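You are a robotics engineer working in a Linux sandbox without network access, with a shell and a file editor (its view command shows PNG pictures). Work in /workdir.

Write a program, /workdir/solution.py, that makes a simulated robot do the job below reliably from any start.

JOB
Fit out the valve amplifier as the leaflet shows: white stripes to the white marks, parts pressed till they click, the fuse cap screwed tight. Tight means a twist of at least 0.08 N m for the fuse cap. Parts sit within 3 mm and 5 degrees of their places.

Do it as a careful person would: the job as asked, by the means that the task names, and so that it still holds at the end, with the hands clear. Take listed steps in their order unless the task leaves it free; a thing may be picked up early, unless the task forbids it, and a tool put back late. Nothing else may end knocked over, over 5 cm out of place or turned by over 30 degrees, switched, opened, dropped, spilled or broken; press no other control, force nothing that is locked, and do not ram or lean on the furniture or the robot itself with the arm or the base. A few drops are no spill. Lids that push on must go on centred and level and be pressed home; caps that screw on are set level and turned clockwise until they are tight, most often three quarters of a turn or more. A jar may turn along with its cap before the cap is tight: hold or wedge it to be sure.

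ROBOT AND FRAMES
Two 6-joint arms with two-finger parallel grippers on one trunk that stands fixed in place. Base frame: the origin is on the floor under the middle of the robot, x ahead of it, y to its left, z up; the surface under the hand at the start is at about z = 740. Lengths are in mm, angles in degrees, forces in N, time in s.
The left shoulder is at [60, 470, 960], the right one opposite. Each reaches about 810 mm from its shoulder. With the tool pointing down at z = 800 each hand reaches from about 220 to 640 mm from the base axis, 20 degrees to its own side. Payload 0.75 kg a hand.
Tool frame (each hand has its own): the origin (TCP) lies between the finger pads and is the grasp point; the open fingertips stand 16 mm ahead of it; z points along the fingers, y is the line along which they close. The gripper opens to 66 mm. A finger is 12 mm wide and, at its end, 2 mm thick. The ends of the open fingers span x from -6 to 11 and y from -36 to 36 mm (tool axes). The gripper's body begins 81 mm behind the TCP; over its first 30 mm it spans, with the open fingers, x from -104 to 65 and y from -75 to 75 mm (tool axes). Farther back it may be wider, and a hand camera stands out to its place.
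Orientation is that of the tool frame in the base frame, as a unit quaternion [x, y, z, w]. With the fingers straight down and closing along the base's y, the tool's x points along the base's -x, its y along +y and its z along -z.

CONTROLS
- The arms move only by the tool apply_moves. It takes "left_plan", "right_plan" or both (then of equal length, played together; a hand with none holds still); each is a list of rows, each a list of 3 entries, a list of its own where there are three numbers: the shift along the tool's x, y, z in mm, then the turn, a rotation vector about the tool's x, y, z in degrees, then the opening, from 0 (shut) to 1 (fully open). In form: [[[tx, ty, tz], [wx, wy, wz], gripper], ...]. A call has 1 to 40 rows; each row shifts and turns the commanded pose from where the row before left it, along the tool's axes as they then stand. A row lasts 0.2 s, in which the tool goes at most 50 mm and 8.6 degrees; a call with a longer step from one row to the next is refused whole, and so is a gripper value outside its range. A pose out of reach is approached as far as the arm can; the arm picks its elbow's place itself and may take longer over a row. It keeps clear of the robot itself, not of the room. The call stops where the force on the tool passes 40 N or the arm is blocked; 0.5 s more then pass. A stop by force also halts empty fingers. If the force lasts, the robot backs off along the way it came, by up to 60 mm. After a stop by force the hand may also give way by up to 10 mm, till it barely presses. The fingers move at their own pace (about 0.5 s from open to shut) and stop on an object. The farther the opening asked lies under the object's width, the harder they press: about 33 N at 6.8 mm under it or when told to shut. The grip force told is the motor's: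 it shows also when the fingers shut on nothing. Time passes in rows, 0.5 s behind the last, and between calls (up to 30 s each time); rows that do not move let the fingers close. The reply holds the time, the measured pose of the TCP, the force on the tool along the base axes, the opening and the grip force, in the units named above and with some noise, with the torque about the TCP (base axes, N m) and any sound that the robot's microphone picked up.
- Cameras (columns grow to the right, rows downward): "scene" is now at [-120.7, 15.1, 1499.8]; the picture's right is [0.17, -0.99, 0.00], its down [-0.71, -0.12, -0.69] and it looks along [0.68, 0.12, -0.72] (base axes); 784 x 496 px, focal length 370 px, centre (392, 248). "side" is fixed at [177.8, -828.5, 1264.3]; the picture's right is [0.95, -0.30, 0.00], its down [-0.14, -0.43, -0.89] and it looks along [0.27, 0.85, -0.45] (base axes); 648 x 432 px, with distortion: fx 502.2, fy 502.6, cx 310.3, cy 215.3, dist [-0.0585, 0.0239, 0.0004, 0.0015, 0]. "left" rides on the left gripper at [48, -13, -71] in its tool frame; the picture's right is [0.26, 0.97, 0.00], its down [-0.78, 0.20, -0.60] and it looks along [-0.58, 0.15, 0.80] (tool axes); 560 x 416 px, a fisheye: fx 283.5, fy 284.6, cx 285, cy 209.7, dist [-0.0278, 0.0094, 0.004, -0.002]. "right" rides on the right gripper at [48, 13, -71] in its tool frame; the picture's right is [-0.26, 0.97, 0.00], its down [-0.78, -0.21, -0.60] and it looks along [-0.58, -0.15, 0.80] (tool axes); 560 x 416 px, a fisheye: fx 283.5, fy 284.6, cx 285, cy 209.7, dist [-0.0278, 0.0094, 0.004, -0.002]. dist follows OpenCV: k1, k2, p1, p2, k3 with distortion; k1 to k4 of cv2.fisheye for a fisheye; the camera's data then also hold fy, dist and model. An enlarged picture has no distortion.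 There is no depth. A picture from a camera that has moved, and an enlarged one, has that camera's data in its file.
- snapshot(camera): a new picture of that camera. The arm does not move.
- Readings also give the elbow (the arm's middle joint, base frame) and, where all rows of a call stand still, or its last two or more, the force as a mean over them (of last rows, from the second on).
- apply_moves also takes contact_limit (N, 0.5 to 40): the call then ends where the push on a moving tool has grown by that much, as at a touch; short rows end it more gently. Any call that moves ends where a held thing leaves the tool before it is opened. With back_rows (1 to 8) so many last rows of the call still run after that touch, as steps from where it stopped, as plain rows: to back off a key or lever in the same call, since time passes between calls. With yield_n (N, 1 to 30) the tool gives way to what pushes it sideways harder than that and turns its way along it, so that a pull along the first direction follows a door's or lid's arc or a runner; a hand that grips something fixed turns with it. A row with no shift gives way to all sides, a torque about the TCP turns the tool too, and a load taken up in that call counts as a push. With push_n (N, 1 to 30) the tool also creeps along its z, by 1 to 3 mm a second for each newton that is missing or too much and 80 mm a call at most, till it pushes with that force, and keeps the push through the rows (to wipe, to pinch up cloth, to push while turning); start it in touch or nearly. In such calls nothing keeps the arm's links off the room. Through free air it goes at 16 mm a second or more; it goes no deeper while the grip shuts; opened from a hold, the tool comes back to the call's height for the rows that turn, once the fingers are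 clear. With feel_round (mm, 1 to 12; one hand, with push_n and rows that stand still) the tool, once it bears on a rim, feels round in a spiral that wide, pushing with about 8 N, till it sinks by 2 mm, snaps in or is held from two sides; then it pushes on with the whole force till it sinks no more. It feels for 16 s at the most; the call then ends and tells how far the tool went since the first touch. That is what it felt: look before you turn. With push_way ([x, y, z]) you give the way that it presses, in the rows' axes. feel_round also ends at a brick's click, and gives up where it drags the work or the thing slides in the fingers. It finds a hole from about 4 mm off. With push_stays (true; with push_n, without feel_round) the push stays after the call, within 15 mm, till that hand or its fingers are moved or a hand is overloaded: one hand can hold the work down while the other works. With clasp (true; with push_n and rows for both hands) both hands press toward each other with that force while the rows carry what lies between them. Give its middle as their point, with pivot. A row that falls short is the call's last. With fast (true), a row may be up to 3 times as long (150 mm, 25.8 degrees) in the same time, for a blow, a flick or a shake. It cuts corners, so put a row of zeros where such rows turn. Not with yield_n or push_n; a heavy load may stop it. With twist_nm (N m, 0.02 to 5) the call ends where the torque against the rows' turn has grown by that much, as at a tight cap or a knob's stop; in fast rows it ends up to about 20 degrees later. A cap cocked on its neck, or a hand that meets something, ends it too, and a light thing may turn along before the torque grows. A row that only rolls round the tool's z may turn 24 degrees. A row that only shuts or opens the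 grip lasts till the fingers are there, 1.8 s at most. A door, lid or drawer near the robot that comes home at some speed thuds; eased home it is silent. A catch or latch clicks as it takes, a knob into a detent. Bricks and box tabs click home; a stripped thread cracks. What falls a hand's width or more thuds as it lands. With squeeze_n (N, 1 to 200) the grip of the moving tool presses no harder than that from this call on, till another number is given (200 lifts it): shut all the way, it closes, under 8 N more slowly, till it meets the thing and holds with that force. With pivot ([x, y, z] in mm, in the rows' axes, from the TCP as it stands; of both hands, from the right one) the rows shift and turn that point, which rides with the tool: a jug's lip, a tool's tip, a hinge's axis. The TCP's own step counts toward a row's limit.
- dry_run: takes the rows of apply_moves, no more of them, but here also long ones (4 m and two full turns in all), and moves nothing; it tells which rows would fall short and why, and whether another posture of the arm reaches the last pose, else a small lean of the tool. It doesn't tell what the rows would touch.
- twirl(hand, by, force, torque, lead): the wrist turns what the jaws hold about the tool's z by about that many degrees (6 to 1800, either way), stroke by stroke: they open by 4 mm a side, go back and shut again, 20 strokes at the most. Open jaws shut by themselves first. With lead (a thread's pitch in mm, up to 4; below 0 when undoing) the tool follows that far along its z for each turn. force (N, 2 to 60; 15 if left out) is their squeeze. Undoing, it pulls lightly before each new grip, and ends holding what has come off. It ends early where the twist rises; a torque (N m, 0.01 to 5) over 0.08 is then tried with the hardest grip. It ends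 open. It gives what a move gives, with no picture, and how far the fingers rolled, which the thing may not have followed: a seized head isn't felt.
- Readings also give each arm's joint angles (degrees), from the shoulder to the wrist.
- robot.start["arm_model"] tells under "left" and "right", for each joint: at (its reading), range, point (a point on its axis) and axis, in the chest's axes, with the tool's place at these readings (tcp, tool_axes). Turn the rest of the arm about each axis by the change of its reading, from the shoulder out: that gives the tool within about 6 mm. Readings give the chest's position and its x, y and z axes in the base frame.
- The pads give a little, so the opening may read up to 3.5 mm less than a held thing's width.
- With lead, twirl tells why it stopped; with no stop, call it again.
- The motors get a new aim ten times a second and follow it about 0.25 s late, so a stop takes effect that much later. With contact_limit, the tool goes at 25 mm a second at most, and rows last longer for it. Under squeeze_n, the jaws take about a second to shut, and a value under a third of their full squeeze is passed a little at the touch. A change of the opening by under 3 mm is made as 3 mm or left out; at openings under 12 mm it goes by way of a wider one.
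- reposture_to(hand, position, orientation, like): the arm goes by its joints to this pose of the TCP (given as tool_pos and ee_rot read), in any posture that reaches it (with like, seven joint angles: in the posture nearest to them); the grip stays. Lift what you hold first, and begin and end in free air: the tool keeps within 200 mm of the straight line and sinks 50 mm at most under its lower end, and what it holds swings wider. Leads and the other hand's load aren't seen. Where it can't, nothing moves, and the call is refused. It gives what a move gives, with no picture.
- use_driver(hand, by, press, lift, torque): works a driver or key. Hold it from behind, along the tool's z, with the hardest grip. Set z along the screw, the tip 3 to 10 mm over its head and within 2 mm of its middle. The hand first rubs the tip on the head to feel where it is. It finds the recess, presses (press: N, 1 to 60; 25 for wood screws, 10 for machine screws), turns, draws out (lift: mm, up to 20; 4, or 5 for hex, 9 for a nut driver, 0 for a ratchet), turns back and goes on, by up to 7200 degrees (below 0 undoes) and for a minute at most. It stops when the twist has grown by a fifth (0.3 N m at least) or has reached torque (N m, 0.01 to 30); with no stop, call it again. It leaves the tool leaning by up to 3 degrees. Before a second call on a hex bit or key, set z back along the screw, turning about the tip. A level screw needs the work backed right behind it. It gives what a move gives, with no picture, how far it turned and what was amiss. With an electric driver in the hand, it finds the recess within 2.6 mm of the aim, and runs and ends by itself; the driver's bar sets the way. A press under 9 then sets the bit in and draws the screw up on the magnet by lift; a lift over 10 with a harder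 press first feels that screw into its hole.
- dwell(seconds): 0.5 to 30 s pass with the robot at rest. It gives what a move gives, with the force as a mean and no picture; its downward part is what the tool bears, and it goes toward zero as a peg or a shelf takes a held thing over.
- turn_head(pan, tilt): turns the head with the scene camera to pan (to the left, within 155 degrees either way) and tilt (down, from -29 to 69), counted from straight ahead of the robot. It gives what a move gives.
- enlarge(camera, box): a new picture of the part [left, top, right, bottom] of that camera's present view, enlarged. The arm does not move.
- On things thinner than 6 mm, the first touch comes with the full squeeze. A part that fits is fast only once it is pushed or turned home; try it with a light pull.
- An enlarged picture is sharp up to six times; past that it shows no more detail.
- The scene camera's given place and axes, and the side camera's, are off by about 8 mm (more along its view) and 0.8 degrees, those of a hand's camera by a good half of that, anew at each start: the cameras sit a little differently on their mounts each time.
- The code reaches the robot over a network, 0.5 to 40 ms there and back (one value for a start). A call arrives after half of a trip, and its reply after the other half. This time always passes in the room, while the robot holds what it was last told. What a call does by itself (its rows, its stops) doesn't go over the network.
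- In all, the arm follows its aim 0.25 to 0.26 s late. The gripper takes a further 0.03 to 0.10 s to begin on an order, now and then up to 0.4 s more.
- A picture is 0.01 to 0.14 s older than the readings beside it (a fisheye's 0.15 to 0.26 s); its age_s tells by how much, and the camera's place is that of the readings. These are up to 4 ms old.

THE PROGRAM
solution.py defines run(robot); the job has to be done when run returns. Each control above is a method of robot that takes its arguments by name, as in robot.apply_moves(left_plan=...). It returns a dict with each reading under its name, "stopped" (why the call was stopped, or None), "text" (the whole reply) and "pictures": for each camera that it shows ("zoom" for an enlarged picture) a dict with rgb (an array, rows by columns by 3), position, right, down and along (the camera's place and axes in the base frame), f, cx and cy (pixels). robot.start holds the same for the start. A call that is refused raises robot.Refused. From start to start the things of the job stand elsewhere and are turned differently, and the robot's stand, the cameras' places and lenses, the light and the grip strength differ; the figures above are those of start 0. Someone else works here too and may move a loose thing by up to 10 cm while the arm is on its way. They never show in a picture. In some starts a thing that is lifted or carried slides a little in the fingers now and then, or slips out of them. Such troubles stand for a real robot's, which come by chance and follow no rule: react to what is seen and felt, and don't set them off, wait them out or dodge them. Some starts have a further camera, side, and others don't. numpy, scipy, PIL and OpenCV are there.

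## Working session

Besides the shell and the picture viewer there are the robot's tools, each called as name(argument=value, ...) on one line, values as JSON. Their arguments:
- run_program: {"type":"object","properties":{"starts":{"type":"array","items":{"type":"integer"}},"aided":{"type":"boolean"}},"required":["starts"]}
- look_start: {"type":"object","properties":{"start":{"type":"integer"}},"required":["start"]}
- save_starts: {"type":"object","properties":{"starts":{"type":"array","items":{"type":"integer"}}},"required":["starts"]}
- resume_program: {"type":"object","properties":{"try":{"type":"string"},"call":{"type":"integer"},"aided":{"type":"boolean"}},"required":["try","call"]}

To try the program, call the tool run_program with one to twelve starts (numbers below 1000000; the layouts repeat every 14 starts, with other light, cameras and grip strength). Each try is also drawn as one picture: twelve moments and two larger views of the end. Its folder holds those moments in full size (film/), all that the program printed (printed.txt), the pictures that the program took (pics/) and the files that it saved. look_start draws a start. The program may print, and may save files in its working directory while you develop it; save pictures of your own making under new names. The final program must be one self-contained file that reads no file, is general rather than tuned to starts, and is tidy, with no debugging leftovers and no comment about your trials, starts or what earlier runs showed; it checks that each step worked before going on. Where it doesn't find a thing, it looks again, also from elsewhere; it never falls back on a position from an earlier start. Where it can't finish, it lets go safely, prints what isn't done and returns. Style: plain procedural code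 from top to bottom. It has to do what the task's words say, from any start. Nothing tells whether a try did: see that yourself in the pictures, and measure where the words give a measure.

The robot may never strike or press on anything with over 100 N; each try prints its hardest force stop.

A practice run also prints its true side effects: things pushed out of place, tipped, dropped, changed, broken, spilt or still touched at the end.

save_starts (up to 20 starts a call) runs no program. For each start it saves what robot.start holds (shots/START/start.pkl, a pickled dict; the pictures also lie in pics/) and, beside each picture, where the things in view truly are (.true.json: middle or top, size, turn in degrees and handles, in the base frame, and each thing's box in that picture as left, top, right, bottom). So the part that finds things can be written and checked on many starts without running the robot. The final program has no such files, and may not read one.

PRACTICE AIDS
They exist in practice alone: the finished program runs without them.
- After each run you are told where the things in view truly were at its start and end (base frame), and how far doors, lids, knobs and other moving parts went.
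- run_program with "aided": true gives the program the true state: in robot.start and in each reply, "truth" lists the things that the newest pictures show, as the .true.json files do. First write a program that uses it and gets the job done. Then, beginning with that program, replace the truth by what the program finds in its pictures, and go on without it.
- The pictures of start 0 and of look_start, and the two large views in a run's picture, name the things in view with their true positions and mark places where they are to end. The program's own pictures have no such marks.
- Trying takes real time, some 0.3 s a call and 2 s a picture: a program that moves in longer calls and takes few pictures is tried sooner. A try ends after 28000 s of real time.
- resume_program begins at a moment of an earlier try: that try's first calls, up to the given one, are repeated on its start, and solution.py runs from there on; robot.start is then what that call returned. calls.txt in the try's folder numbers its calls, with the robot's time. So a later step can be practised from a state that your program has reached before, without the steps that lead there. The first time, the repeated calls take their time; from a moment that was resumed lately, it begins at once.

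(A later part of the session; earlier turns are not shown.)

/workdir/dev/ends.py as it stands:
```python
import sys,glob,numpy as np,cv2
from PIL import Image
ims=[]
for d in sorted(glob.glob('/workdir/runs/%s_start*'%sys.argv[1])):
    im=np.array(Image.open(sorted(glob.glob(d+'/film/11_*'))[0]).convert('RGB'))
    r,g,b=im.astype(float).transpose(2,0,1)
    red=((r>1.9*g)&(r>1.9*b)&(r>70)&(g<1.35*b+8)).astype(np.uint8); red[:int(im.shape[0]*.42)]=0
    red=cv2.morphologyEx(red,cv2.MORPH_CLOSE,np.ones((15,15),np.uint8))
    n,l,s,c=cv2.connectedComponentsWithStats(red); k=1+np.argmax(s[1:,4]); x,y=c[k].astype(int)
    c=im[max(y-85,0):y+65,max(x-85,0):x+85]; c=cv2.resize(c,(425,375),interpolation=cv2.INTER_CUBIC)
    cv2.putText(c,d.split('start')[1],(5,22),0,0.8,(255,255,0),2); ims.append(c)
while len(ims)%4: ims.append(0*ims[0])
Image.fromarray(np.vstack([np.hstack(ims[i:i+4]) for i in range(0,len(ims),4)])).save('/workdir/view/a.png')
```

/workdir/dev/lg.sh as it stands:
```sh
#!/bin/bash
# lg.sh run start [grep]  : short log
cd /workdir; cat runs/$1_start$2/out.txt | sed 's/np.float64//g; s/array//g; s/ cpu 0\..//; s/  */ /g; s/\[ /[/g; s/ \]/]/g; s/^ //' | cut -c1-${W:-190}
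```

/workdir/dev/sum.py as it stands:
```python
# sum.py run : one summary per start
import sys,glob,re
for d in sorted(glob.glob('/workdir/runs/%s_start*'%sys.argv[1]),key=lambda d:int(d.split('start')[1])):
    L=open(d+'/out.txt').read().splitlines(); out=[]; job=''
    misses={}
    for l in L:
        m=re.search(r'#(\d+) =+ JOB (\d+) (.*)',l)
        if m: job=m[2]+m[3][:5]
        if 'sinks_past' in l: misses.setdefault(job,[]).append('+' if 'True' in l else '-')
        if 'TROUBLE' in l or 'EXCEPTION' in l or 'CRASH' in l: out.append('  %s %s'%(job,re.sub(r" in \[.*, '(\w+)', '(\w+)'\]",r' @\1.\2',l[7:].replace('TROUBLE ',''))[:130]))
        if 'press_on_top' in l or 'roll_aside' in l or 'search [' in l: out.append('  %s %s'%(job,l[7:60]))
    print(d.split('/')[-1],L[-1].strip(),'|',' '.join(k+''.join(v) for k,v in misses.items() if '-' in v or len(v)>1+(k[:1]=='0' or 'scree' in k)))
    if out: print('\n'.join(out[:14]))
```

run_program(starts=[322,323,325,326,330,331,332,333,334,335])

```text
start 322: the program ran to its end; ended at 1432 s after 803 calls; force stops 0; side effects: none; picture: runs/050_start322/film.png
truly, at the start (base frame, mm): amplifier chassis middle [620.0, 65.0, 789.0], turned 91.0 degrees; fuse middle [555.0, -180.0, 764.0], turned -90.0 degrees; transformer cover middle [598.0, -350.0, 776.0], turned 171.0 degrees; large valve middle [577.0, 293.0, 767.0], turned 38.0 degrees; large valve middle [684.0, 298.0, 767.0], turned -158.0 degrees; brown-based valve middle [708.0, 477.0, 765.0], turned 171.0 degrees; small valve middle [571.0, 358.0, 758.0], turned -146.0 degrees; small valve middle [594.0, 449.0, 758.0], turned -35.0 degrees; valve screen middle [468.0, 372.0, 766.0], turned -107.0 degrees; valve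 screen middle [319.0, 301.0, 758.0], turned -102.0 degrees; capacitor middle [523.0, -269.0, 763.0], turned -98.0 degrees; capacitor middle [571.0, -231.0, 763.0], turned -79.0 degrees; grey knob middle [311.0, -138.0, 749.0], turned -17.0 degrees; black knob middle [318.0, -238.0, 749.0], turned 93.0 degrees; grey knob middle [436.0, -377.0, 757.0], turned -26.0 degrees; fuse cap middle [654.0, -225.0, 760.0], turned -150.0 degrees
truly, at the end (base frame, mm): amplifier chassis middle [348.0, 50.0, 789.0], turned 90.0 degrees; fuse middle [287.0, 168.0, 804.0], turned 31.0 degrees; transformer cover middle [295.0, -54.0, 816.0], turned 90.0 degrees; large valve middle [360.0, 10.0, 848.0], turned 90.0 degrees; large valve middle [360.0, 90.0, 848.0], turned 89.0 degrees; brown-based valve middle [288.0, 20.0, 838.0], turned 90.0 degrees; small valve middle [365.0, -55.0, 824.0], turned 89.0 degrees; small valve middle [366.0, 155.0, 824.0], turned 89.0 degrees; valve screen middle [365.0, -55.0, 826.0], turned 90.0 degrees; valve screen middle [366.0, 155.0, 826.0], turned 149.0 degrees; capacitor middle [286.0, 123.0, 818.0], turned -100.0 degrees; capacitor middle [286.0, 75.0, 818.0], turned -102.0 degrees; grey knob middle [418.0, 124.0, 800.0], turned 90.0 degrees; black knob middle [418.0, 49.0, 800.0], turned 89.0 degrees; grey knob middle [418.0, -26.0, 800.0], turned 91.0 degrees; fuse cap middle [286.0, 168.0, 813.0], turned -112.0 degrees
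Trouble: the seat of the large valve is out of reach.
The amplifier is fitted out.

start 323: the program ran to its end; ended at 1595 s after 895 calls; force stops 0; side effects: none; picture: runs/050_start323/film.png
truly, at the start (base frame, mm): amplifier chassis middle [602.0, 58.0, 789.0], turned -95.0 degrees; fuse middle [558.0, -207.0, 764.0], turned -91.0 degrees; transformer cover middle [554.0, -362.0, 776.0], turned -91.0 degrees; large valve middle [628.0, 436.0, 767.0], turned -137.0 degrees; large valve middle [532.0, 294.0, 767.0], turned -9.0 degrees; brown-based valve middle [787.0, 455.0, 755.0], turned 177.0 degrees; small valve middle [759.0, 403.0, 750.0], turned -116.0 degrees; small valve middle [557.0, 374.0, 758.0], turned -11.0 degrees; valve screen middle [446.0, 413.0, 766.0], turned 100.0 degrees; valve screen middle [331.0, 275.0, 758.0], turned 68.0 degrees; capacitor middle [602.0, -184.0, 763.0], turned -39.0 degrees; capacitor middle [676.0, -284.0, 763.0], turned -106.0 degrees; grey knob middle [426.0, -109.0, 749.0], turned -131.0 degrees; black knob middle [508.0, -283.0, 757.0], turned 77.0 degrees; grey knob middle [471.0, -338.0, 757.0], turned 39.0 degrees; fuse cap middle [645.0, -382.0, 760.0], turned -104.0 degrees
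truly, at the end (base frame, mm): amplifier chassis middle [345.0, 25.0, 789.0], turned -90.0 degrees; fuse middle [407.0, -93.0, 804.0], turned 179.0 degrees; transformer cover middle [395.0, 130.0, 816.0], turned 91.0 degrees; large valve middle [333.0, -15.0, 848.0], turned -89.0 degrees; large valve middle [333.0, 65.0, 848.0], turned -89.0 degrees; brown-based valve middle [405.0, 56.0, 838.0], turned -89.0 degrees; small valve middle [327.0, -80.0, 824.0], turned -89.0 degrees; small valve middle [326.0, 130.0, 824.0], turned -90.0 degrees; valve screen middle [327.0, -80.0, 826.0], turned -32.0 degrees; valve screen middle [326.0, 130.0, 826.0], turned -134.0 degrees; capacitor middle [407.0, 1.0, 818.0], turned -70.0 degrees; capacitor middle [407.0, -47.0, 818.0], turned -135.0 degrees; grey knob middle [275.0, -50.0, 800.0], turned -90.0 degrees; black knob middle [275.0, 25.0, 800.0], turned -90.0 degrees; grey knob middle [274.0, 100.0, 800.0], turned -90.0 degrees; fuse cap middle [408.0, -92.0, 812.0], turned -133.0 degrees
Trouble: the small valve is not to be seen in the hand.
The amplifier is fitted out.

start 325: the program ran to its end; ended at 1542 s after 837 calls; force stops 0; side effects: none; picture: runs/050_start325/film.png
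truly, at the start (base frame, mm): amplifier chassis middle [557.0, 57.0, 789.0], turned -91.0 degrees; fuse middle [557.0, -193.0, 764.0], turned -88.0 degrees; transformer cover middle [562.0, -348.0, 776.0], turned -88.0 degrees; large valve middle [555.0, 368.0, 767.0], turned -55.0 degrees; large valve middle [615.0, 282.0, 768.0], turned 19.0 degrees; brown-based valve middle [644.0, 452.0, 796.0], turned 150.0 degrees; small valve middle [694.0, 221.0, 756.0], turned -133.0 degrees; small valve middle [537.0, 223.0, 750.0], turned -85.0 degrees; valve screen middle [429.0, 380.0, 765.0], turned -146.0 degrees; valve screen middle [441.0, 442.0, 766.0], turned 52.0 degrees; capacitor middle [688.0, -226.0, 763.0], turned 88.0 degrees; capacitor middle [650.0, -168.0, 763.0], turned -128.0 degrees; grey knob middle [492.0, -164.0, 757.0], turned -149.0 degrees; black knob middle [303.0, -303.0, 749.0], turned 89.0 degrees; grey knob middle [465.0, -388.0, 757.0], turned -145.0 degrees; fuse cap middle [624.0, -338.0, 760.0], turned -180.0 degrees
truly, at the end (base frame, mm): amplifier chassis middle [339.0, 36.0, 789.0], turned -90.0 degrees; fuse middle [402.0, -82.0, 804.0], turned 180.0 degrees; transformer cover middle [390.0, 141.0, 816.0], turned 90.0 degrees; large valve middle [327.0, 76.0, 848.0], turned -90.0 degrees; large valve middle [327.0, -4.0, 848.0], turned -90.0 degrees; brown-based valve middle [399.0, 66.0, 838.0], turned -90.0 degrees; small valve middle [322.0, -69.0, 824.0], turned -89.0 degrees; small valve middle [321.0, 141.0, 824.0], turned -90.0 degrees; valve screen middle [321.0, 141.0, 826.0], turned 73.0 degrees; valve screen middle [322.0, -69.0, 826.0], turned -105.0 degrees; capacitor middle [401.0, 11.0, 818.0], turned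 -161.0 degrees; capacitor middle [401.0, -36.0, 819.0], turned -67.0 degrees; grey knob middle [270.0, -40.0, 800.0], turned -90.0 degrees; black knob middle [269.0, 35.0, 800.0], turned -90.0 degrees; grey knob middle [269.0, 110.0, 800.0], turned -91.0 degrees; fuse cap middle [402.0, -82.0, 813.0], turned 143.0 degrees
Trouble: a move was stopped (stopped in row 6 (left hand): the held thing left the tool; the commanded pose is now the measured one).
Trouble: a move was stopped (stopped in row 7 (left hand): the held thing left the tool; the commanded pose is now the measured one).
The amplifier is fitted out.

start 326: the program ran to its end; ended at 1741 s after 1039 calls; force stops 0; side effects: none; picture: runs/050_start326/film.png
truly, at the start (base frame, mm): amplifier chassis middle [576.0, 23.0, 789.0], turned 175.0 degrees; fuse middle [555.0, -180.0, 764.0], turned -90.0 degrees; transformer cover middle [553.0, -358.0, 776.0], turned -111.0 degrees; large valve middle [528.0, 251.0, 768.0], turned -61.0 degrees; large valve middle [709.0, 436.0, 767.0], turned -4.0 degrees; brown-based valve middle [579.0, 148.0, 755.0], turned -113.0 degrees; small valve middle [602.0, 383.0, 758.0], turned 31.0 degrees; small valve middle [584.0, 459.0, 758.0], turned 29.0 degrees; valve screen middle [453.0, 452.0, 766.0], turned 2.0 degrees; valve screen middle [467.0, 320.0, 786.0], turned -89.0 degrees; capacitor middle [656.0, -195.0, 763.0], turned -131.0 degrees; capacitor middle [700.0, -320.0, 763.0], turned -179.0 degrees; grey knob middle [428.0, -182.0, 757.0], turned 54.0 degrees; black knob middle [469.0, -292.0, 757.0], turned 149.0 degrees; grey knob middle [314.0, -237.0, 749.0], turned 107.0 degrees; fuse cap middle [627.0, -335.0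, 760.0], turned 68.0 degrees
truly, at the end (base frame, mm): amplifier chassis middle [411.0, 24.0, 789.0], turned 177.0 degrees; fuse middle [290.0, -31.0, 804.0], turned 117.0 degrees; transformer cover middle [513.0, -33.0, 816.0], turned -3.0 degrees; large valve middle [451.0, 34.0, 848.0], turned 177.0 degrees; large valve middle [371.0, 38.0, 848.0], turned 177.0 degrees; brown-based valve middle [437.0, -38.0, 838.0], turned 178.0 degrees; small valve middle [516.0, 36.0, 824.0], turned 177.0 degrees; small valve middle [307.0, 47.0, 824.0], turned 177.0 degrees; valve screen middle [516.0, 36.0, 826.0], turned 41.0 degrees; valve screen middle [307.0, 47.0, 826.0], turned 12.0 degrees; capacitor middle [382.0, -36.0, 818.0], turned -133.0 degrees; capacitor middle [334.0, -34.0, 818.0], turned -115.0 degrees; grey knob middle [339.0, 98.0, 800.0], turned 176.0 degrees; black knob middle [414.0, 94.0, 800.0], turned 176.0 degrees; grey knob middle [489.0, 90.0, 800.0], turned 176.0 degrees; fuse cap middle [289.0, -32.0, 813.0], turned -115.0 degrees
Trouble: the brown-based valve does not go into its seat.
Trouble: there is no grasp on the black knob.
The amplifier is fitted out.

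start 330: the program ran to its end; ended at 1553 s after 873 calls; force stops 0; side effects: none; picture: runs/050_start330/film.png
truly, at the start (base frame, mm): amplifier chassis middle [554.0, 2.0, 789.0], turned -92.0 degrees; fuse middle [571.0, -241.0, 764.0], turned -93.0 degrees; transformer cover middle [635.0, -258.0, 776.0], turned 0.0 degrees; large valve middle [685.0, 419.0, 767.0], turned -173.0 degrees; large valve middle [704.0, 244.0, 768.0], turned 89.0 degrees; brown-based valve middle [583.0, 318.0, 763.0], turned -138.0 degrees; small valve middle [523.0, 264.0, 758.0], turned 150.0 degrees; small valve middle [532.0, 308.0, 758.0], turned 120.0 degrees; valve screen middle [354.0, 454.0, 758.0], turned 78.0 degrees; valve screen middle [327.0, 277.0, 758.0], turned -107.0 degrees; capacitor middle [699.0, -253.0, 763.0], turned -65.0 degrees; capacitor middle [530.0, -413.0, 763.0], turned -141.0 degrees; grey knob middle [338.0, -143.0, 749.0], turned 88.0 degrees; black knob middle [463.0, -303.0, 757.0], turned -67.0 degrees; grey knob middle [356.0, -362.0, 749.0], turned 101.0 degrees; fuse cap middle [538.0, -308.0, 760.0], turned -87.0 degrees
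truly, at the end (base frame, mm): amplifier chassis middle [343.0, 23.0, 789.0], turned -89.0 degrees; fuse middle [406.0, -94.0, 804.0], turned -179.0 degrees; transformer cover middle [394.0, 128.0, 816.0], turned -90.0 degrees; large valve middle [331.0, -17.0, 848.0], turned -89.0 degrees; large valve middle [330.0, 63.0, 848.0], turned -90.0 degrees; brown-based valve middle [402.0, 54.0, 838.0], turned -89.0 degrees; small valve middle [324.0, 128.0, 824.0], turned -90.0 degrees; small valve middle [326.0, -82.0, 824.0], turned -89.0 degrees; valve screen middle [326.0, -82.0, 826.0], turned -88.0 degrees; valve screen middle [324.0, 128.0, 826.0], turned 59.0 degrees; capacitor middle [405.0, -49.0, 818.0], turned -179.0 degrees; capacitor middle [405.0, -2.0, 818.0], turned 177.0 degrees; grey knob middle [272.0, 97.0, 800.0], turned -90.0 degrees; black knob middle [273.0, 22.0, 800.0], turned -90.0 degrees; grey knob middle [273.0, -53.0, 800.0], turned -89.0 degrees; fuse cap middle [406.0, -94.0, 813.0], turned -169.0 degrees
Trouble: the small valve is not to be seen in the hand.
The amplifier is fitted out.

start 331: the program ran to its end; ended at 1482 s after 858 calls; force stops 0; side effects: none; picture: runs/050_start331/film.png
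truly, at the start (base frame, mm): amplifier chassis middle [549.0, 44.0, 789.0], turned 170.0 degrees; fuse middle [556.0, -175.0, 764.0], turned -87.0 degrees; transformer cover middle [531.0, -337.0, 776.0], turned -34.0 degrees; large valve middle [707.0, 431.0, 773.0], turned 63.0 degrees; large valve middle [574.0, 292.0, 767.0], turned 95.0 degrees; brown-based valve middle [556.0, 358.0, 763.0], turned 76.0 degrees; small valve middle [529.0, 437.0, 758.0], turned -121.0 degrees; small valve middle [599.0, 392.0, 758.0], turned -173.0 degrees; valve screen middle [290.0, 249.0, 758.0], turned 94.0 degrees; valve screen middle [296.0, 429.0, 758.0], turned 105.0 degrees; capacitor middle [660.0, -163.0, 763.0], turned -96.0 degrees; capacitor middle [708.0, -350.0, 763.0], turned -173.0 degrees; grey knob middle [463.0, -144.0, 757.0], turned 161.0 degrees; black knob middle [470.0, -248.0, 757.0], turned 76.0 degrees; grey knob middle [357.0, -284.0, 749.0], turned 59.0 degrees; fuse cap middle [576.0, -215.0, 760.0], turned -150.0 degrees
truly, at the end (base frame, mm): amplifier chassis middle [394.0, 23.0, 789.0], turned 177.0 degrees; fuse middle [273.0, -33.0, 804.0], turned 90.0 degrees; transformer cover middle [496.0, -34.0, 816.0], turned -3.0 degrees; large valve middle [354.0, 37.0, 848.0], turned 177.0 degrees; large valve middle [434.0, 34.0, 848.0], turned 178.0 degrees; brown-based valve middle [421.0, -38.0, 838.0], turned 178.0 degrees; small valve middle [290.0, 47.0, 824.0], turned 177.0 degrees; small valve middle [499.0, 36.0, 824.0], turned 176.0 degrees; valve screen middle [499.0, 36.0, 826.0], turned -19.0 degrees; valve screen middle [290.0, 47.0, 826.0], turned 177.0 degrees; capacitor middle [366.0, -37.0, 818.0], turned -74.0 degrees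; capacitor middle [318.0, -35.0, 818.0], turned -105.0 degrees; grey knob middle [472.0, 90.0, 800.0], turned 177.0 degrees; black knob middle [397.0, 93.0, 800.0], turned 177.0 degrees; grey knob middle [322.0, 97.0, 800.0], turned 176.0 degrees; fuse cap middle [273.0, -33.0, 813.0], turned 30.0 degrees
Trouble: a move was stopped (stopped in row 6 (left hand): the held thing left the tool; the commanded pose is now the measured one).
Trouble: the grasp on the large valve missed.
The amplifier is fitted out.

start 332: the program ran to its end; ended at 1831 s after 1208 calls; force stops 0; side effects: none; picture: runs/050_start332/film.png
truly, at the start (base frame, mm): amplifier chassis middle [528.0, 93.0, 789.0], turned -2.0 degrees; fuse middle [560.0, -168.0, 764.0], turned -89.0 degrees; transformer cover middle [599.0, -306.0, 776.0], turned 87.0 degrees; large valve middle [549.0, 415.0, 767.0], turned -104.0 degrees; large valve middle [745.0, 379.0, 764.0], turned -67.0 degrees; brown-based valve middle [585.0, 255.0, 766.0], turned -129.0 degrees; small valve middle [545.0, 369.0, 758.0], turned -54.0 degrees; small valve middle [719.0, 322.0, 762.0], turned -82.0 degrees; valve screen middle [339.0, 278.0, 758.0], turned -63.0 degrees; valve screen middle [354.0, 383.0, 758.0], turned 114.0 degrees; capacitor middle [614.0, -179.0, 763.0], turned -91.0 degrees; capacitor middle [672.0, -343.0, 763.0], turned -168.0 degrees; grey knob middle [507.0, -192.0, 757.0], turned 41.0 degrees; black knob middle [450.0, -304.0, 757.0], turned 36.0 degrees; grey knob middle [345.0, -365.0, 749.0], turned -108.0 degrees; fuse cap middle [641.0, -240.0, 760.0], turned 169.0 degrees
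truly, at the end (base frame, mm): amplifier chassis middle [396.0, 38.0, 789.0], turned -1.0 degrees; fuse middle [516.0, 97.0, 804.0], turned -122.0 degrees; transformer cover middle [293.0, 93.0, 816.0], turned 178.0 degrees; large valve middle [356.0, 27.0, 848.0], turned -1.0 degrees; large valve middle [436.0, 25.0, 848.0], turned -1.0 degrees; brown-based valve middle [368.0, 99.0, 838.0], turned -2.0 degrees; small valve middle [291.0, 22.0, 824.0], turned 0.0 degrees; small valve middle [501.0, 17.0, 824.0], turned -1.0 degrees; valve screen middle [501.0, 17.0, 826.0], turned 118.0 degrees; valve screen middle [291.0, 22.0, 826.0], turned 118.0 degrees; capacitor middle [471.0, 98.0, 818.0], turned -129.0 degrees; capacitor middle [423.0, 99.0, 818.0], turned 32.0 degrees; grey knob middle [320.0, -30.0, 800.0], turned -1.0 degrees; black knob middle [395.0, -32.0, 800.0], turned -2.0 degrees; grey knob middle [470.0, -34.0, 800.0], turned -1.0 degrees; fuse cap middle [516.0, 97.0, 813.0], turned 168.0 degrees
Trouble: the grey knob does not go into its seat.
The amplifier is fitted out.

start 333: the program ran to its end; ended at 1481 s after 926 calls; force stops 0; side effects: none; picture: runs/050_start333/film.png
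truly, at the start (base frame, mm): amplifier chassis middle [553.0, 47.0, 789.0], turned -88.0 degrees; fuse middle [570.0, -187.0, 764.0], turned -93.0 degrees; transformer cover middle [542.0, -354.0, 776.0], turned -151.0 degrees; large valve middle [585.0, 456.0, 767.0], turned 121.0 degrees; large valve middle [702.0, 277.0, 768.0], turned 33.0 degrees; brown-based valve middle [599.0, 328.0, 763.0], turned 152.0 degrees; small valve middle [553.0, 341.0, 758.0], turned 94.0 degrees; small valve middle [751.0, 375.0, 750.0], turned 47.0 degrees; valve screen middle [366.0, 334.0, 758.0], turned 93.0 degrees; valve screen middle [308.0, 222.0, 758.0], turned 162.0 degrees; capacitor middle [659.0, -264.0, 763.0], turned 122.0 degrees; capacitor middle [674.0, -356.0, 763.0], turned -174.0 degrees; grey knob middle [363.0, -106.0, 749.0], turned -82.0 degrees; black knob middle [465.0, -261.0, 757.0], turned -113.0 degrees; grey knob middle [327.0, -264.0, 749.0], turned 101.0 degrees; fuse cap middle [583.0, -153.0, 760.0], turned -83.0 degrees
truly, at the end (base frame, mm): amplifier chassis middle [341.0, 45.0, 789.0], turned -91.0 degrees; fuse middle [402.0, -74.0, 804.0], turned 177.0 degrees; transformer cover middle [394.0, 148.0, 816.0], turned 89.0 degrees; large valve middle [329.0, 85.0, 848.0], turned -91.0 degrees; large valve middle [329.0, 5.0, 848.0], turned -91.0 degrees; brown-based valve middle [401.0, 74.0, 838.0], turned -91.0 degrees; small valve middle [324.0, 150.0, 824.0], turned -90.0 degrees; small valve middle [322.0, -60.0, 824.0], turned -92.0 degrees; valve screen middle [322.0, -60.0, 826.0], turned -92.0 degrees; valve screen middle [324.0, 150.0, 826.0], turned 136.0 degrees; capacitor middle [402.0, -28.0, 818.0], turned -48.0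 degrees; capacitor middle [403.0, 19.0, 818.0], turned -159.0 degrees; grey knob middle [270.0, -30.0, 800.0], turned -91.0 degrees; black knob middle [271.0, 45.0, 800.0], turned -90.0 degrees; grey knob middle [272.0, 120.0, 800.0], turned -91.0 degrees; fuse cap middle [402.0, -74.0, 813.0], turned -167.0 degrees
Trouble: the large valve does not go into its seat.
The amplifier is fitted out.

start 334: the program ran to its end; ended at 1501 s after 837 calls; force stops 0; side effects: none; picture: runs/050_start334/film.png
truly, at the start (base frame, mm): amplifier chassis middle [545.0, 50.0, 789.0], turned -89.0 degrees; fuse middle [570.0, -175.0, 764.0], turned -90.0 degrees; transformer cover middle [574.0, -361.0, 776.0], turned -87.0 degrees; large valve middle [522.0, 281.0, 768.0], turned -152.0 degrees; large valve middle [707.0, 365.0, 768.0], turned 81.0 degrees; brown-based valve middle [602.0, 345.0, 763.0], turned -166.0 degrees; small valve middle [566.0, 336.0, 758.0], turned -133.0 degrees; small valve middle [643.0, 223.0, 750.0], turned -88.0 degrees; valve screen middle [450.0, 496.0, 765.0], turned -104.0 degrees; valve screen middle [448.0, 445.0, 765.0], turned 48.0 degrees; capacitor middle [623.0, -190.0, 763.0], turned 117.0 degrees; capacitor middle [703.0, -195.0, 763.0], turned 152.0 degrees; grey knob middle [311.0, -122.0, 749.0], turned 67.0 degrees; black knob middle [452.0, -289.0, 757.0], turned -94.0 degrees; grey knob middle [460.0, -371.0, 757.0], turned 129.0 degrees; fuse cap middle [625.0, -299.0, 760.0], turned -14.0 degrees
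truly, at the end (base frame, mm): amplifier chassis middle [343.0, 51.0, 789.0], turned -91.0 degrees; fuse middle [403.0, -69.0, 804.0], turned 179.0 degrees; transformer cover middle [396.0, 154.0, 816.0], turned 89.0 degrees; large valve middle [332.0, 91.0, 848.0], turned -92.0 degrees; large valve middle [331.0, 11.0, 848.0], turned -91.0 degrees; brown-based valve middle [404.0, 80.0, 838.0], turned -91.0 degrees; small valve middle [323.0, -54.0, 824.0], turned -91.0 degrees; small valve middle [327.0, 156.0, 824.0], turned -91.0 degrees; valve screen middle [323.0, -54.0, 826.0], turned -76.0 degrees; valve screen middle [327.0, 156.0, 826.0], turned 104.0 degrees; capacitor middle [405.0, 24.0, 818.0], turned 169.0 degrees; capacitor middle [404.0, -23.0, 818.0], turned -154.0 degrees; grey knob middle [272.0, -23.0, 800.0], turned -90.0 degrees; black knob middle [273.0, 52.0, 800.0], turned -91.0 degrees; grey knob middle [274.0, 127.0, 800.0], turned -91.0 degrees; fuse cap middle [403.0, -69.0, 813.0], turned -71.0 degrees
Trouble: the large valve is not to be seen in the hand.
The amplifier is fitted out.

start 335: the program ran to its end; ended at 1639 s after 1011 calls; force stops 0; side effects: none; picture: runs/050_start335/film.png
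truly, at the start (base frame, mm): amplifier chassis middle [541.0, 63.0, 789.0], turned 169.0 degrees; fuse middle [567.0, -198.0, 764.0], turned -92.0 degrees; transformer cover middle [559.0, -380.0, 776.0], turned -87.0 degrees; large valve middle [535.0, 383.0, 767.0], turned -5.0 degrees; large valve middle [579.0, 512.0, 768.0], turned 64.0 degrees; brown-based valve middle [588.0, 392.0, 762.0], turned -145.0 degrees; small valve middle [686.0, 171.0, 750.0], turned -89.0 degrees; small valve middle [731.0, 294.0, 750.0], turned -178.0 degrees; valve screen middle [460.0, 408.0, 766.0], turned -40.0 degrees; valve screen middle [349.0, 424.0, 758.0], turned -51.0 degrees; capacitor middle [611.0, -176.0, 763.0], turned -46.0 degrees; capacitor middle [598.0, -251.0, 763.0], turned -107.0 degrees; grey knob middle [367.0, -223.0, 749.0], turned -87.0 degrees; black knob middle [459.0, -329.0, 757.0], turned 129.0 degrees; grey knob middle [348.0, -330.0, 749.0], turned 166.0 degrees; fuse cap middle [544.0, -266.0, 760.0], turned 131.0 degrees
truly, at the end (base frame, mm): amplifier chassis middle [394.0, 29.0, 789.0], turned -179.0 degrees; fuse middle [277.0, -36.0, 804.0], turned -61.0 degrees; transformer cover middle [498.0, -21.0, 816.0], turned 2.0 degrees; large valve middle [353.0, 40.0, 848.0], turned -178.0 degrees; large valve middle [433.0, 42.0, 848.0], turned -178.0 degrees; brown-based valve middle [425.0, -30.0, 838.0], turned -178.0 degrees; small valve middle [498.0, 49.0, 824.0], turned -180.0 degrees; small valve middle [288.0, 44.0, 824.0], turned -178.0 degrees; valve screen middle [288.0, 44.0, 826.0], turned 167.0 degrees; valve screen middle [498.0, 49.0, 826.0], turned 122.0 degrees; capacitor middle [323.0, -35.0, 818.0], turned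 162.0 degrees; capacitor middle [370.0, -34.0, 818.0], turned -26.0 degrees; grey knob middle [467.0, 101.0, 800.0], turned -180.0 degrees; black knob middle [392.0, 99.0, 800.0], turned 180.0 degrees; grey knob middle [317.0, 97.0, 800.0], turned -179.0 degrees; fuse cap middle [277.0, -36.0, 813.0], turned -40.0 degrees
Trouble: a move was stopped (stopped in row 6 (right hand): the held thing left the tool; the commanded pose is now the measured one).
Trouble: the small valve does not go into its seat.
The amplifier is fitted out.
```

```bash
cd /workdir; export OMP_NUM_THREADS=1 OPENBLAS_NUM_THREADS=1; python dev/sum.py 050 | cut -c1-250; python dev/ends.py 050; grep -h TEXT runs/050_start*/out.txt | grep -v -E "heard: snap|torque grew" | cut -c1-200
```

```text
050_start322 1431.5 #803 END cpu 197.56 | 
  10large #570 the seat of the large valve is out of reach @seat_part.line_up
050_start323 1595.0 #895 END cpu 260.47 | 0trans+-+ 5small-+
  5small #385 the small valve is not to be seen in the hand @seat_part.pass_rim
050_start325 1542.3 #837 END cpu 316.20 | 1fuse-+
  0trans #102 a move was stopped (stopped in row 6 (left hand): the held thing left the tool; the commanded pose is now the measured one) @
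  7brown #468 a move was stopped (stopped in row 7 (left hand): the held thing left the tool; the commanded pose is now the measured one) @
050_start326 1741.1 #1039 END cpu 240.42 | 0trans+-+ 7brown------------+
   #94 a move was stopped (stopped in row 2 (left hand): the arm was blocked; the commanded pose is now the measured one) @play.play
  7brown #606 the brown-based valve does not go into its seat @seat_part.pass_rim
  12black #897 there is no grasp on the black knob @take.pick_up
050_start330 1553.2 #873 END cpu 281.69 | 5small--+
  4capac #276 search []  cpu 1.5
  5small #379 the small valve is not to be seen in the hand @seat_part.pass_rim
050_start331 1481.5 #858 END cpu 216.62 | 6small-+
  10large #596 a move was stopped (stopped in row 6 (left hand): the held thing left the tool; the commanded pose is now the measured one) @
  10large #614 the grasp on the large valve missed @take.pick_up
050_start332 1831.2 #1208 END cpu 289.71 | 1fuse++ 5small------+ 7brown-+ 8scree+--+ 10large------+ 11large-+ 12black----+ 14grey --------------+
  14grey  #1151 the grey knob does not go into its seat @seat_part.pass_rim
050_start333 1480.6 #926 END cpu 214.32 | 10large------------+
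  10large #761 the large valve does not go into its seat @seat_part.pass_rim
050_start334 1501.1 #837 END cpu 256.41 | 
  10large #623 the large valve is not to be seen in the hand @seat_part.pass_rim
050_start335 1639.0 #1011 END cpu 246.62 | 0trans+--+ 6small------------+
  3capac #231 a move was stopped (stopped in row 6 (right hand): the held thing left the tool; the commanded pose is now the measured one) 
  6small #409 roll_aside [] [12.  -0.2  0. ] cpu 15.3
  6small #576 the small valve does not go into its seat @seat_part.pass_rim
 212.4 #101   TEXT apply_moves stopped in row 6 (left hand): the held thing left the tool; the commanded pose is now the measured one stopped in row 6 (left hand): the held thing left the tool; the co
 875.0 #467   TEXT apply_moves stopped in row 7 (left hand): the held thing left the tool; the commanded pose is now the measured one stopped in row 7 (left hand): the held thing left the tool; the co
 191.5 #92   TEXT apply_moves stopped in row 2 (left hand): the arm was blocked; the commanded pose is now the measured one stopped in row 2 (left hand): the arm was blocked; the commanded pose is now
1373.4 #827   TEXT apply_moves None right hand out of reach, approached as far as the arm can: row 1 (row 1: the arm can't take that pose from this posture; short by 0.0 mm and 3.0 degrees)
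1038.9 #595   TEXT apply_moves stopped in row 6 (left hand): the held thing left the tool; the commanded pose is now the measured one stopped in row 6 (left hand): the held thing left the tool; the co
 405.7 #230   TEXT apply_moves stopped in row 6 (right hand): the held thing left the tool; the commanded pose is now the measured one stopped in row 6 (right hand): the held thing left the tool; the 
```

View /workdir/view/a.png

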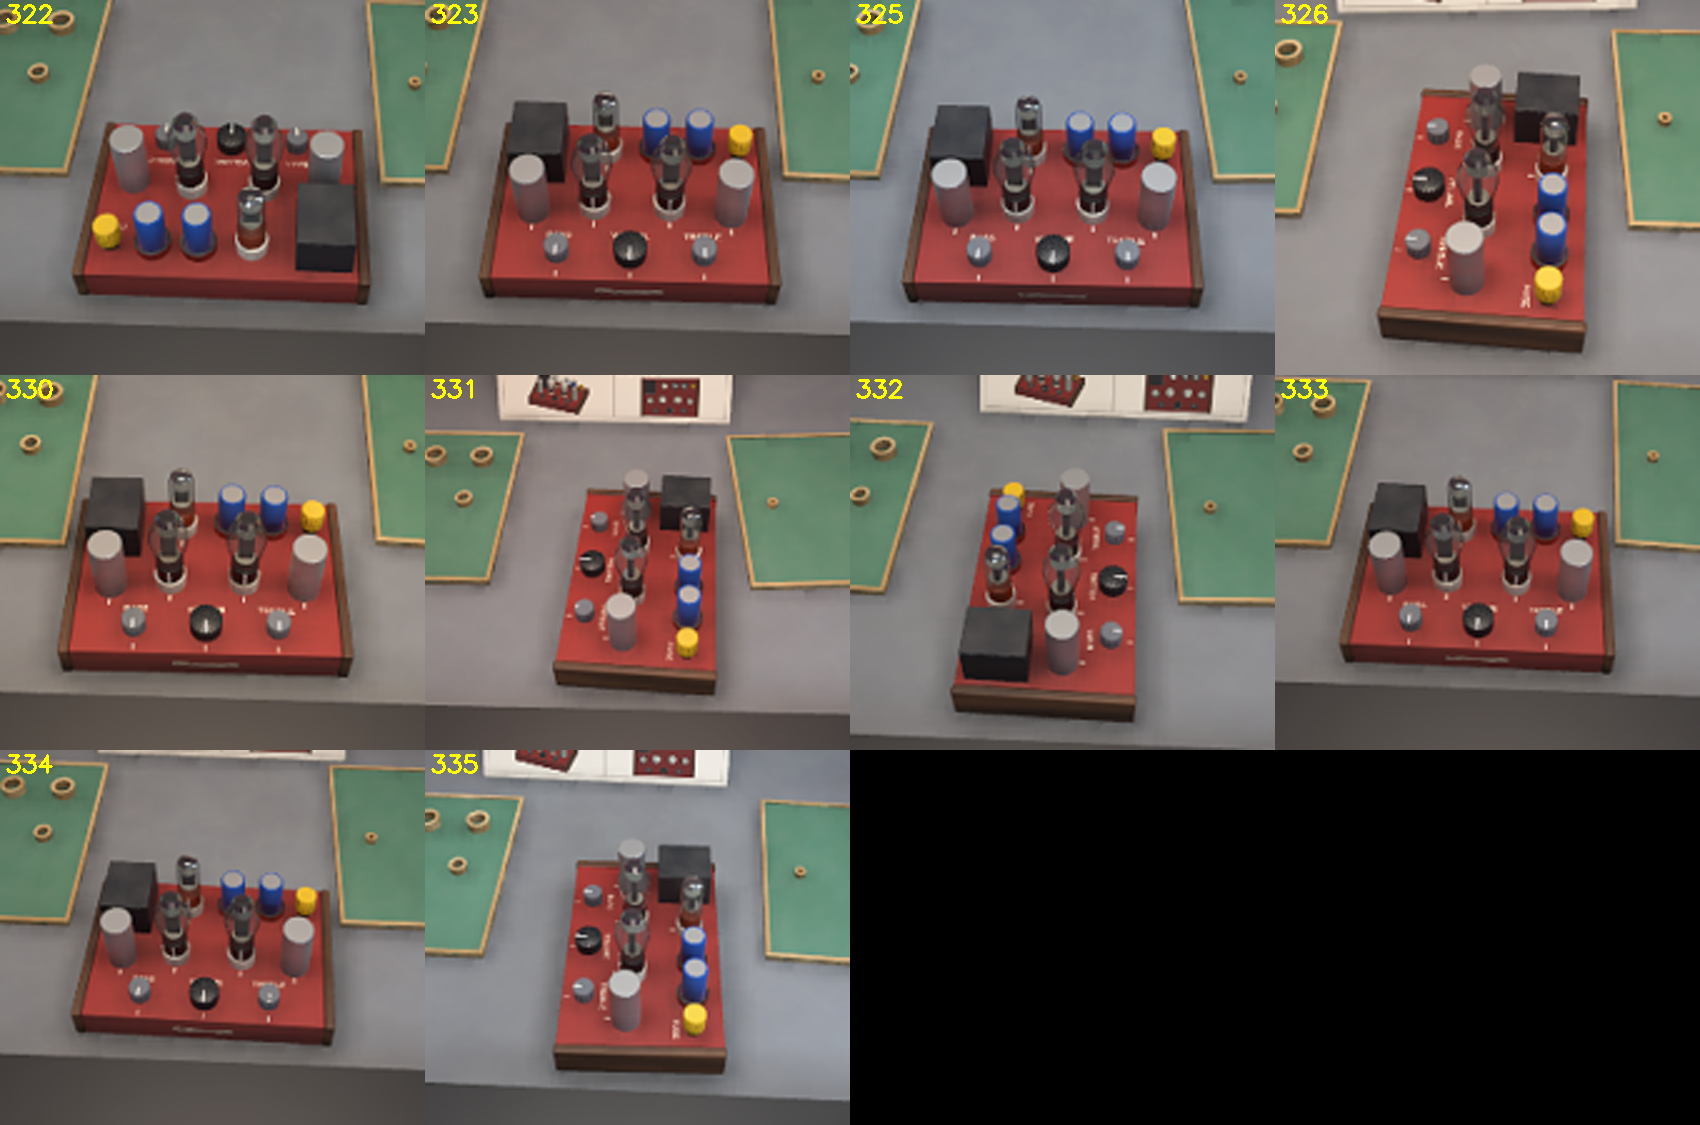

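```bash
cd /workdir; s(){ W=190 sh dev/lg.sh 050 $1 | awk -v a=$2 -v b=$3 '{n=substr($2,2)+0} n>=a && n<=b' | grep -v -E "bear_down|CHECKPOINT|chassis_fit|make_room"; }; echo == 323; s 323 350 390; echo == 330; s 330 345 381; echo == 334; s 334 590 624
```

```text
== 323
626.1 #351 fit v92 scene show score 0.56 sup 36 moved [-2.5 -0.5 0.4 -1.6 2.7 -0.]
626.1 #351 stripe_turn [] (145.0, 0, [(0.0, 0), (0.0, 0), (0.0, 0)])
632.1 #353 fit v93 scene show score 0.57 sup 35 moved [-2.3 1.4 0.3 0.9 1.7 -0.]
632.1 #353 stripe_turn [] (-170.8, 1, [(0.0, 0), (0.0, 0), (0.0, 0), (0.4, -171)])
632.1 #353 find_stripe ['left', 1] None
632.1 #353 plan_handover ['left'] ('z45 t30 turn30', 'cost 8.6', ([428.9, -46.7, 1006.])) cpu 9.6
645.9 #355 fit v94 left load_seen score 0.69 sup 40 moved [0.8 0. -0.4 -0.7 -6.5 0.]
645.9 #355 lies_as_it_did ['left'] (True, (0.69), 'z18 t98 turn81')
649.7 #357 fit v95 right hand_over score 0.33 sup 14 moved [4.8 1.7 1.5 0.4 1.1 -0.]
656.4 #361 close_on ['right', (20.4)] (True, 18.8)
663.9 #364 stripe_turn [] (0.0, 0, [(0.0, 0)])
672.0 #366 fit v96 scene show score 0.75 sup 50 moved [-2.3 2.2 -0.3 1. 1.9 0.]
672.0 #366 stripe_turn [] (3.5, 1, [(0.0, 0), (1.34, 3)])
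674.6 #368 fit v97 scene show score 0.73 sup 53 moved [-3.2 1.2 -1.7 0.3 1. 0.]
674.6 #368 stripe_turn [] (6.7, 2, [(0.0, 0), (1.34, 3), (0.78, 13)])
674.6 #368 find_stripe ['right', 2] None
688.1 #370 line_up ['right'] ('z44 t30 turn24', 'q', ([73.3, 56.4, 38.9, -24.9, 66.4, -123.7]))
688.1 #373 fit v99 right load_seen score 0.27 sup 12 moved [1.8 -0.3 -1.7 0.9 -0.5 0.1]
688.1 #373 fit v99 right <genexpr> score 0.24 sup 12 moved [-5. 5.6 1.9 3.9 3.4 0.2]
688.1 #373 fit v99 right <genexpr> score 0.28 sup 13 moved [-1.2 -4.1 -2.1 1.1 3.6 0.3]
688.1 #373 fit v99 right <genexpr> score 0.22 sup 11 moved [-0.9 -3. 3.2 1.2 2.5 0.2]
688.1 #373 fit v99 right <genexpr> score 0.24 sup 11 moved [-4.9 7.4 1.8 4.2 2.9 0.1]
688.1 #373 fit v99 right <genexpr> score 0.29 sup 13 moved [-2.4 9.8 -0.8 6.9 1.7 0.1]
688.1 #373 fit v99 right <genexpr> score 0.23 sup 11 moved [-5.3 8. -0.1 3.6 3.2 -0.1]
688.1 #373 fit v99 right <genexpr> score 0.47 sup 20 moved [-2.6 0.7 8.5 0.8 3.1 0.1]
688.1 #373 LOAD views 2 foot [2.7 -0.2 24.8] lean [-0.4 -0.8] change [1.8 -0.3 -1.7 0.9 -0.5 0.1]
698.9 #381 sinks_past ['right', 10] False
700.6 #385 fit v102 right load_seen score 0.23 sup 10 moved [-1. 1. 3.3 -3.9 -1.1 0.]
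700.6 #385 fit v102 right <genexpr> score 0.22 sup 11 moved [-6.7 6.8 3.7 5.6 5.5 0.3]
700.6 #385 fit v102 right <genexpr> score 0.25 sup 13 moved [0.7 -6.4 2.8 -8.6 -2.9 0.5]
700.6 #385 fit v102 right <genexpr> score 0.22 sup 10 moved [-1.7 -2.5 1. -0. 1.1 0.5]
700.6 #385 fit v102 right <genexpr> score 0.28 sup 11 moved [1.6 0.7 -0.6 0.2 -1. 0.1]
700.6 #385 fit v102 right <genexpr> score 0.22 sup 10 moved [-6.4 12. 0.4 10.7 5.4 -0.2]
700.6 #385 fit v102 right <genexpr> score 0.22 sup 10 moved [-5.9 11.6 -1.3 6.1 4.2 0.2]
700.6 #385 fit v102 right <genexpr> score 0.24 sup 10 moved [0.5 3.6 2.8 3.1 -1.3 -0.1]
700.6 #385 LOAD views 2 foot [0.3 -0.5 30.4] lean [-1.1 3.7] change [-1. 1. 3.3 -3.9 -1.1 0.]
700.6 #385 TROUBLE the small valve is not to be seen in the hand in ['persist', 'fit_part', 'fit_part', 'seat_part', 'seat_part', 'pass_rim']
700.6 #385 PRINT Trouble: the small valve is not to be seen in the hand.
== 330
650.4 #346 stripe_turn [] (0.0, 0, [(0.0, 0)])
658.4 #348 fit v96 scene show score 0.73 sup 49 moved [-1.1 0.9 0.4 0.7 3.5 0.]
658.4 #348 stripe_turn [] (-0.0, 1, [(0.0, 0), (1.13, 0)])
661.0 #350 fit v97 scene show score 0.69 sup 47 moved [-2.9 0.6 0.1 -0.4 3.5 0.]
661.0 #350 stripe_turn [] (-0.3, 2, [(0.0, 0), (1.13, 0), (0.88, -1)])
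661.0 #350 find_stripe ['right', 2] None
674.7 #352 line_up ['right'] ('z46 t30 turn46', 'q', ([70.1, 47.3, 56. , -15.9, 50.4, -148.2]))
674.7 #355 fit v99 right load_seen score 0.26 sup 11 moved [2. -0.5 1.1 -3. -4. -0.]
674.7 #355 fit v99 right <genexpr> score 0.28 sup 13 moved [-1. -0.2 2.2 -0.8 1.7 -0.]
674.7 #355 fit v99 right <genexpr> score 0.27 sup 14 moved [3.3 -7.8 0.5 -7.3 -3.4 0.3]
674.7 #355 fit v99 right <genexpr> score 0.21 sup 12 moved [1.2 -6.4 0.7 -4.6 -2.3 1.]
674.7 #355 fit v99 right <genexpr> score 0.25 sup 16 moved [-1.9 -6.1 1.5 -2.1 3.1 -0.]
674.7 #355 fit v99 right <genexpr> score 0.13 sup 11 moved [8.1 -11.1 3.5 -7.6 -5.5 -0.6]
674.7 #355 fit v99 right <genexpr> score 0.27 sup 12 moved [-9.1 7.4 -2. 3.9 6.2 0.2]
674.7 #355 fit v99 right <genexpr> score 0.42 sup 20 moved [-2.4 -1.8 5.3 -1.4 0.8 0.2]
674.7 #355 LOAD views 2 foot [3.7 -0.2 25.6] lean [-4.3 2.9] change [2. -0.5 1.1 -3. -4. -0.]
686.0 #363 sinks_past ['right', 10] False
687.5 #367 fit v102 right load_seen score 0.33 sup 14 moved [2.4 -2.1 -3.9 0.7 0.3 -0.]
687.5 #367 fit v102 right <genexpr> score 0.28 sup 12 moved [2.6 -2.5 0.5 -3.6 -2.3 -0.2]
687.5 #367 fit v102 right <genexpr> score 0.26 sup 14 moved [1.1 -7.5 -0.5 -5.1 -0.9 1.]
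687.5 #367 fit v102 right <genexpr> score 0.22 sup 11 moved [0.7 -6.5 2.2 -3.9 0.8 0.6]
687.5 #367 fit v102 right <genexpr> score 0.18 sup 7 moved [2.7 -3.2 -0.9 -4.9 -2.7 -0.4]
687.5 #367 fit v102 right <genexpr> score 0.34 sup 14 moved [-4.1 4.2 0.8 0.8 1.7 0.1]
687.5 #367 fit v102 right <genexpr> score 0.27 sup 10 moved [-3.4 6.3 1. 2.9 1.4 0.1]
687.5 #367 fit v102 right <genexpr> score 0.48 sup 23 moved [-4.2 -2.3 5.3 -1.3 5. 0.5]
687.5 #367 LOAD views 2 foot [4.8 -1.1 14.9] lean [0.2 -0.9] change [2.4 -2.1 -3.9 0.7 0.3 -0.]
697.4 #375 sinks_past ['right', 10] False
699.1 #379 fit v105 right load_seen score 0.25 sup 10 moved [5.5 -2.9 -2.8 -3.2 -5.2 0.2]
699.1 #379 fit v105 right <genexpr> score 0.28 sup 11 moved [6.4 -1.5 -1.3 1.3 -3. 0.2]
699.1 #379 fit v105 right <genexpr> score 0.27 sup 12 moved [-2.5 -3.1 1. 1.2 3.4 1.]
699.1 #379 fit v105 right <genexpr> score 0.22 sup 10 moved [12.8 -10.2 -1.1 -8.9 -10.2 -0.]
699.1 #379 fit v105 right <genexpr> score 0.31 sup 16 moved [5.9 -4.2 -2.5 -2.5 -3.9 0.1]
699.1 #379 fit v105 right <genexpr> score 0.26 sup 13 moved [-1.2 4.2 -7.9 3.4 0.7 -0.]
699.1 #379 fit v105 right <genexpr> score 0.32 sup 11 moved [-1. 6.5 -1.3 3.3 0.6 0.8]
699.1 #379 fit v105 right <genexpr> score 0.26 sup 12 moved [-7.4 3.2 3.7 1.1 3.8 0.4]
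699.1 #379 LOAD views 2 foot [3.8 -0.8 19.7] lean [-5.1 3.1] change [5.5 -2.9 -2.8 -3.2 -5.2 0.2]
699.1 #379 TROUBLE the small valve is not to be seen in the hand in ['persist', 'fit_part', 'fit_part', 'seat_part', 'seat_part', 'pass_rim']
699.1 #379 PRINT Trouble: the small valve is not to be seen in the hand.
== 334
1047.1 #592 look_closely v165 large valve lying 61/60l 23/15l moved [4. 1. -5.] 1
1056.2 #598 close_on ['left', (31.9)] (True, 31.3)
1057.9 #599 pick_up [] ('large valve', 'left', 'z36 t90 turn-90', 'cost 0.1', False, ([539.2, 245.5, 765.8]), 'q', ([23. , 42.1, 76.6, -0.9, 62.9, -43.6])) cpu 1.9
1057.9 #600 fit v166 left load_seen score 0.61 sup 78 moved [-1. 0.2 0.2 0.4 -0.5 -0.]
1057.9 #600 lies_as_it_did ['left'] (True, (0.61), 'z35 t89 turn-90')
1065.1 #602 fit v167 scene show score 0.64 sup 77 moved [-2.5 1.4 0.6 0.2 1.2 0.]
1065.1 #602 stripe_turn [] (144.0, 0, [(0.0, 0), (0.0, 0), (0.0, 0)])
1071.0 #604 fit v168 scene show score 0.62 sup 72 moved [-2.1 0.3 0. 0.1 1.7 -0.]
1071.0 #604 stripe_turn [] (164.7, 1, [(0.0, 0), (0.0, 0), (0.0, 0), (1.12, 164)])
1071.0 #604 find_stripe ['left', 1] None
1071.0 #604 plan_handover ['left'] ('z62 t30 turn15', 'cost 8.2', ([431.3, 55.9, 1009.1])) cpu 25.6
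1102.3 #606 fit v169 left load_seen score 0.63 sup 82 moved [-0. 0.1 0.1 0.4 -0.3 -0.]
1102.3 #606 lies_as_it_did ['left'] (True, (0.63), 'z34 t90 turn105')
1106.3 #608 fit v170 right hand_over score 0.34 sup 25 moved [-11.2 -0.4 -1.4 1.2 2.8 -0.]
1113.2 #612 close_on ['right', (42.0)] (True, 39.5)
1119.5 #615 stripe_turn [] (0.0, 0, [(0.0, 0)])
1125.7 #617 fit v171 scene show score 0.73 sup 78 moved [7.4 0.2 1.8 -0.7 -5.8 0.]
1125.7 #617 stripe_turn [] (0.4, 1, [(0.0, 0), (1.04, 0)])
1128.8 #619 fit v172 scene show score 0.69 sup 80 moved [3.8 4. 2.5 -0.7 -5.6 -0.]
1128.8 #619 stripe_turn [] (-0.1, 2, [(0.0, 0), (1.04, 0), (0.64, -1)])
1128.8 #619 find_stripe ['right', 2] None
1132.6 #620 line_up ['right'] ('z62 t30 turn15', 'q', ([72.4, 49.2, 47.9, -27.1, 68.6, -115.6]))
1132.6 #623 fit v174 right load_seen score 0.20 sup 15 moved [-2.5 6.8 -0.8 6.5 2.3 0.1]
1132.6 #623 fit v174 right <genexpr> score 0.24 sup 18 moved [6.1 -0.3 -0.6 0.9 -2.9 0.2]
1132.6 #623 fit v174 right <genexpr> score 0.16 sup 12 moved [5.1 2.8 3.8 0.9 -2.1 -1.7]
1132.6 #623 fit v174 right <genexpr> score 0.19 sup 15 moved [-2.1 -6.6 0.8 -3.4 0.8 0.6]
1132.6 #623 fit v174 right <genexpr> score 0.23 sup 18 moved [5.8 1.1 0.5 1.7 -4.2 -0.]
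1132.6 #623 fit v174 right <genexpr> score 0.20 sup 16 moved [3.4 10.2 -0.8 7. -1.5 0.6]
1132.6 #623 fit v174 right <genexpr> score 0.18 sup 14 moved [6. 2. 0.9 -1. -3.9 1.1]
1132.6 #623 fit v174 right <genexpr> score 0.23 sup 17 moved [-3.8 -0. 3. -1.4 0.8 0.2]
1132.6 #623 LOAD views 2 foot [-2.3 6. 29.5] lean [2. -6.1] change [-2.5 6.8 -0.8 6.5 2.3 0.1]
1132.6 #623 TROUBLE the large valve is not to be seen in the hand in ['persist', 'fit_part', 'fit_part', 'seat_part', 'seat_part', 'pass_rim']
1132.6 #623 PRINT Trouble: the large valve is not to be seen in the hand.
```

```bash
cd /workdir; export OMP_NUM_THREADS=1 OPENBLAS_NUM_THREADS=1; python dev/sv.py 050:323:95,96,99,100 050:330:95,96,99,100 050:334:170,171,174,175 w=400 c=4
```

```text
(no output)
```

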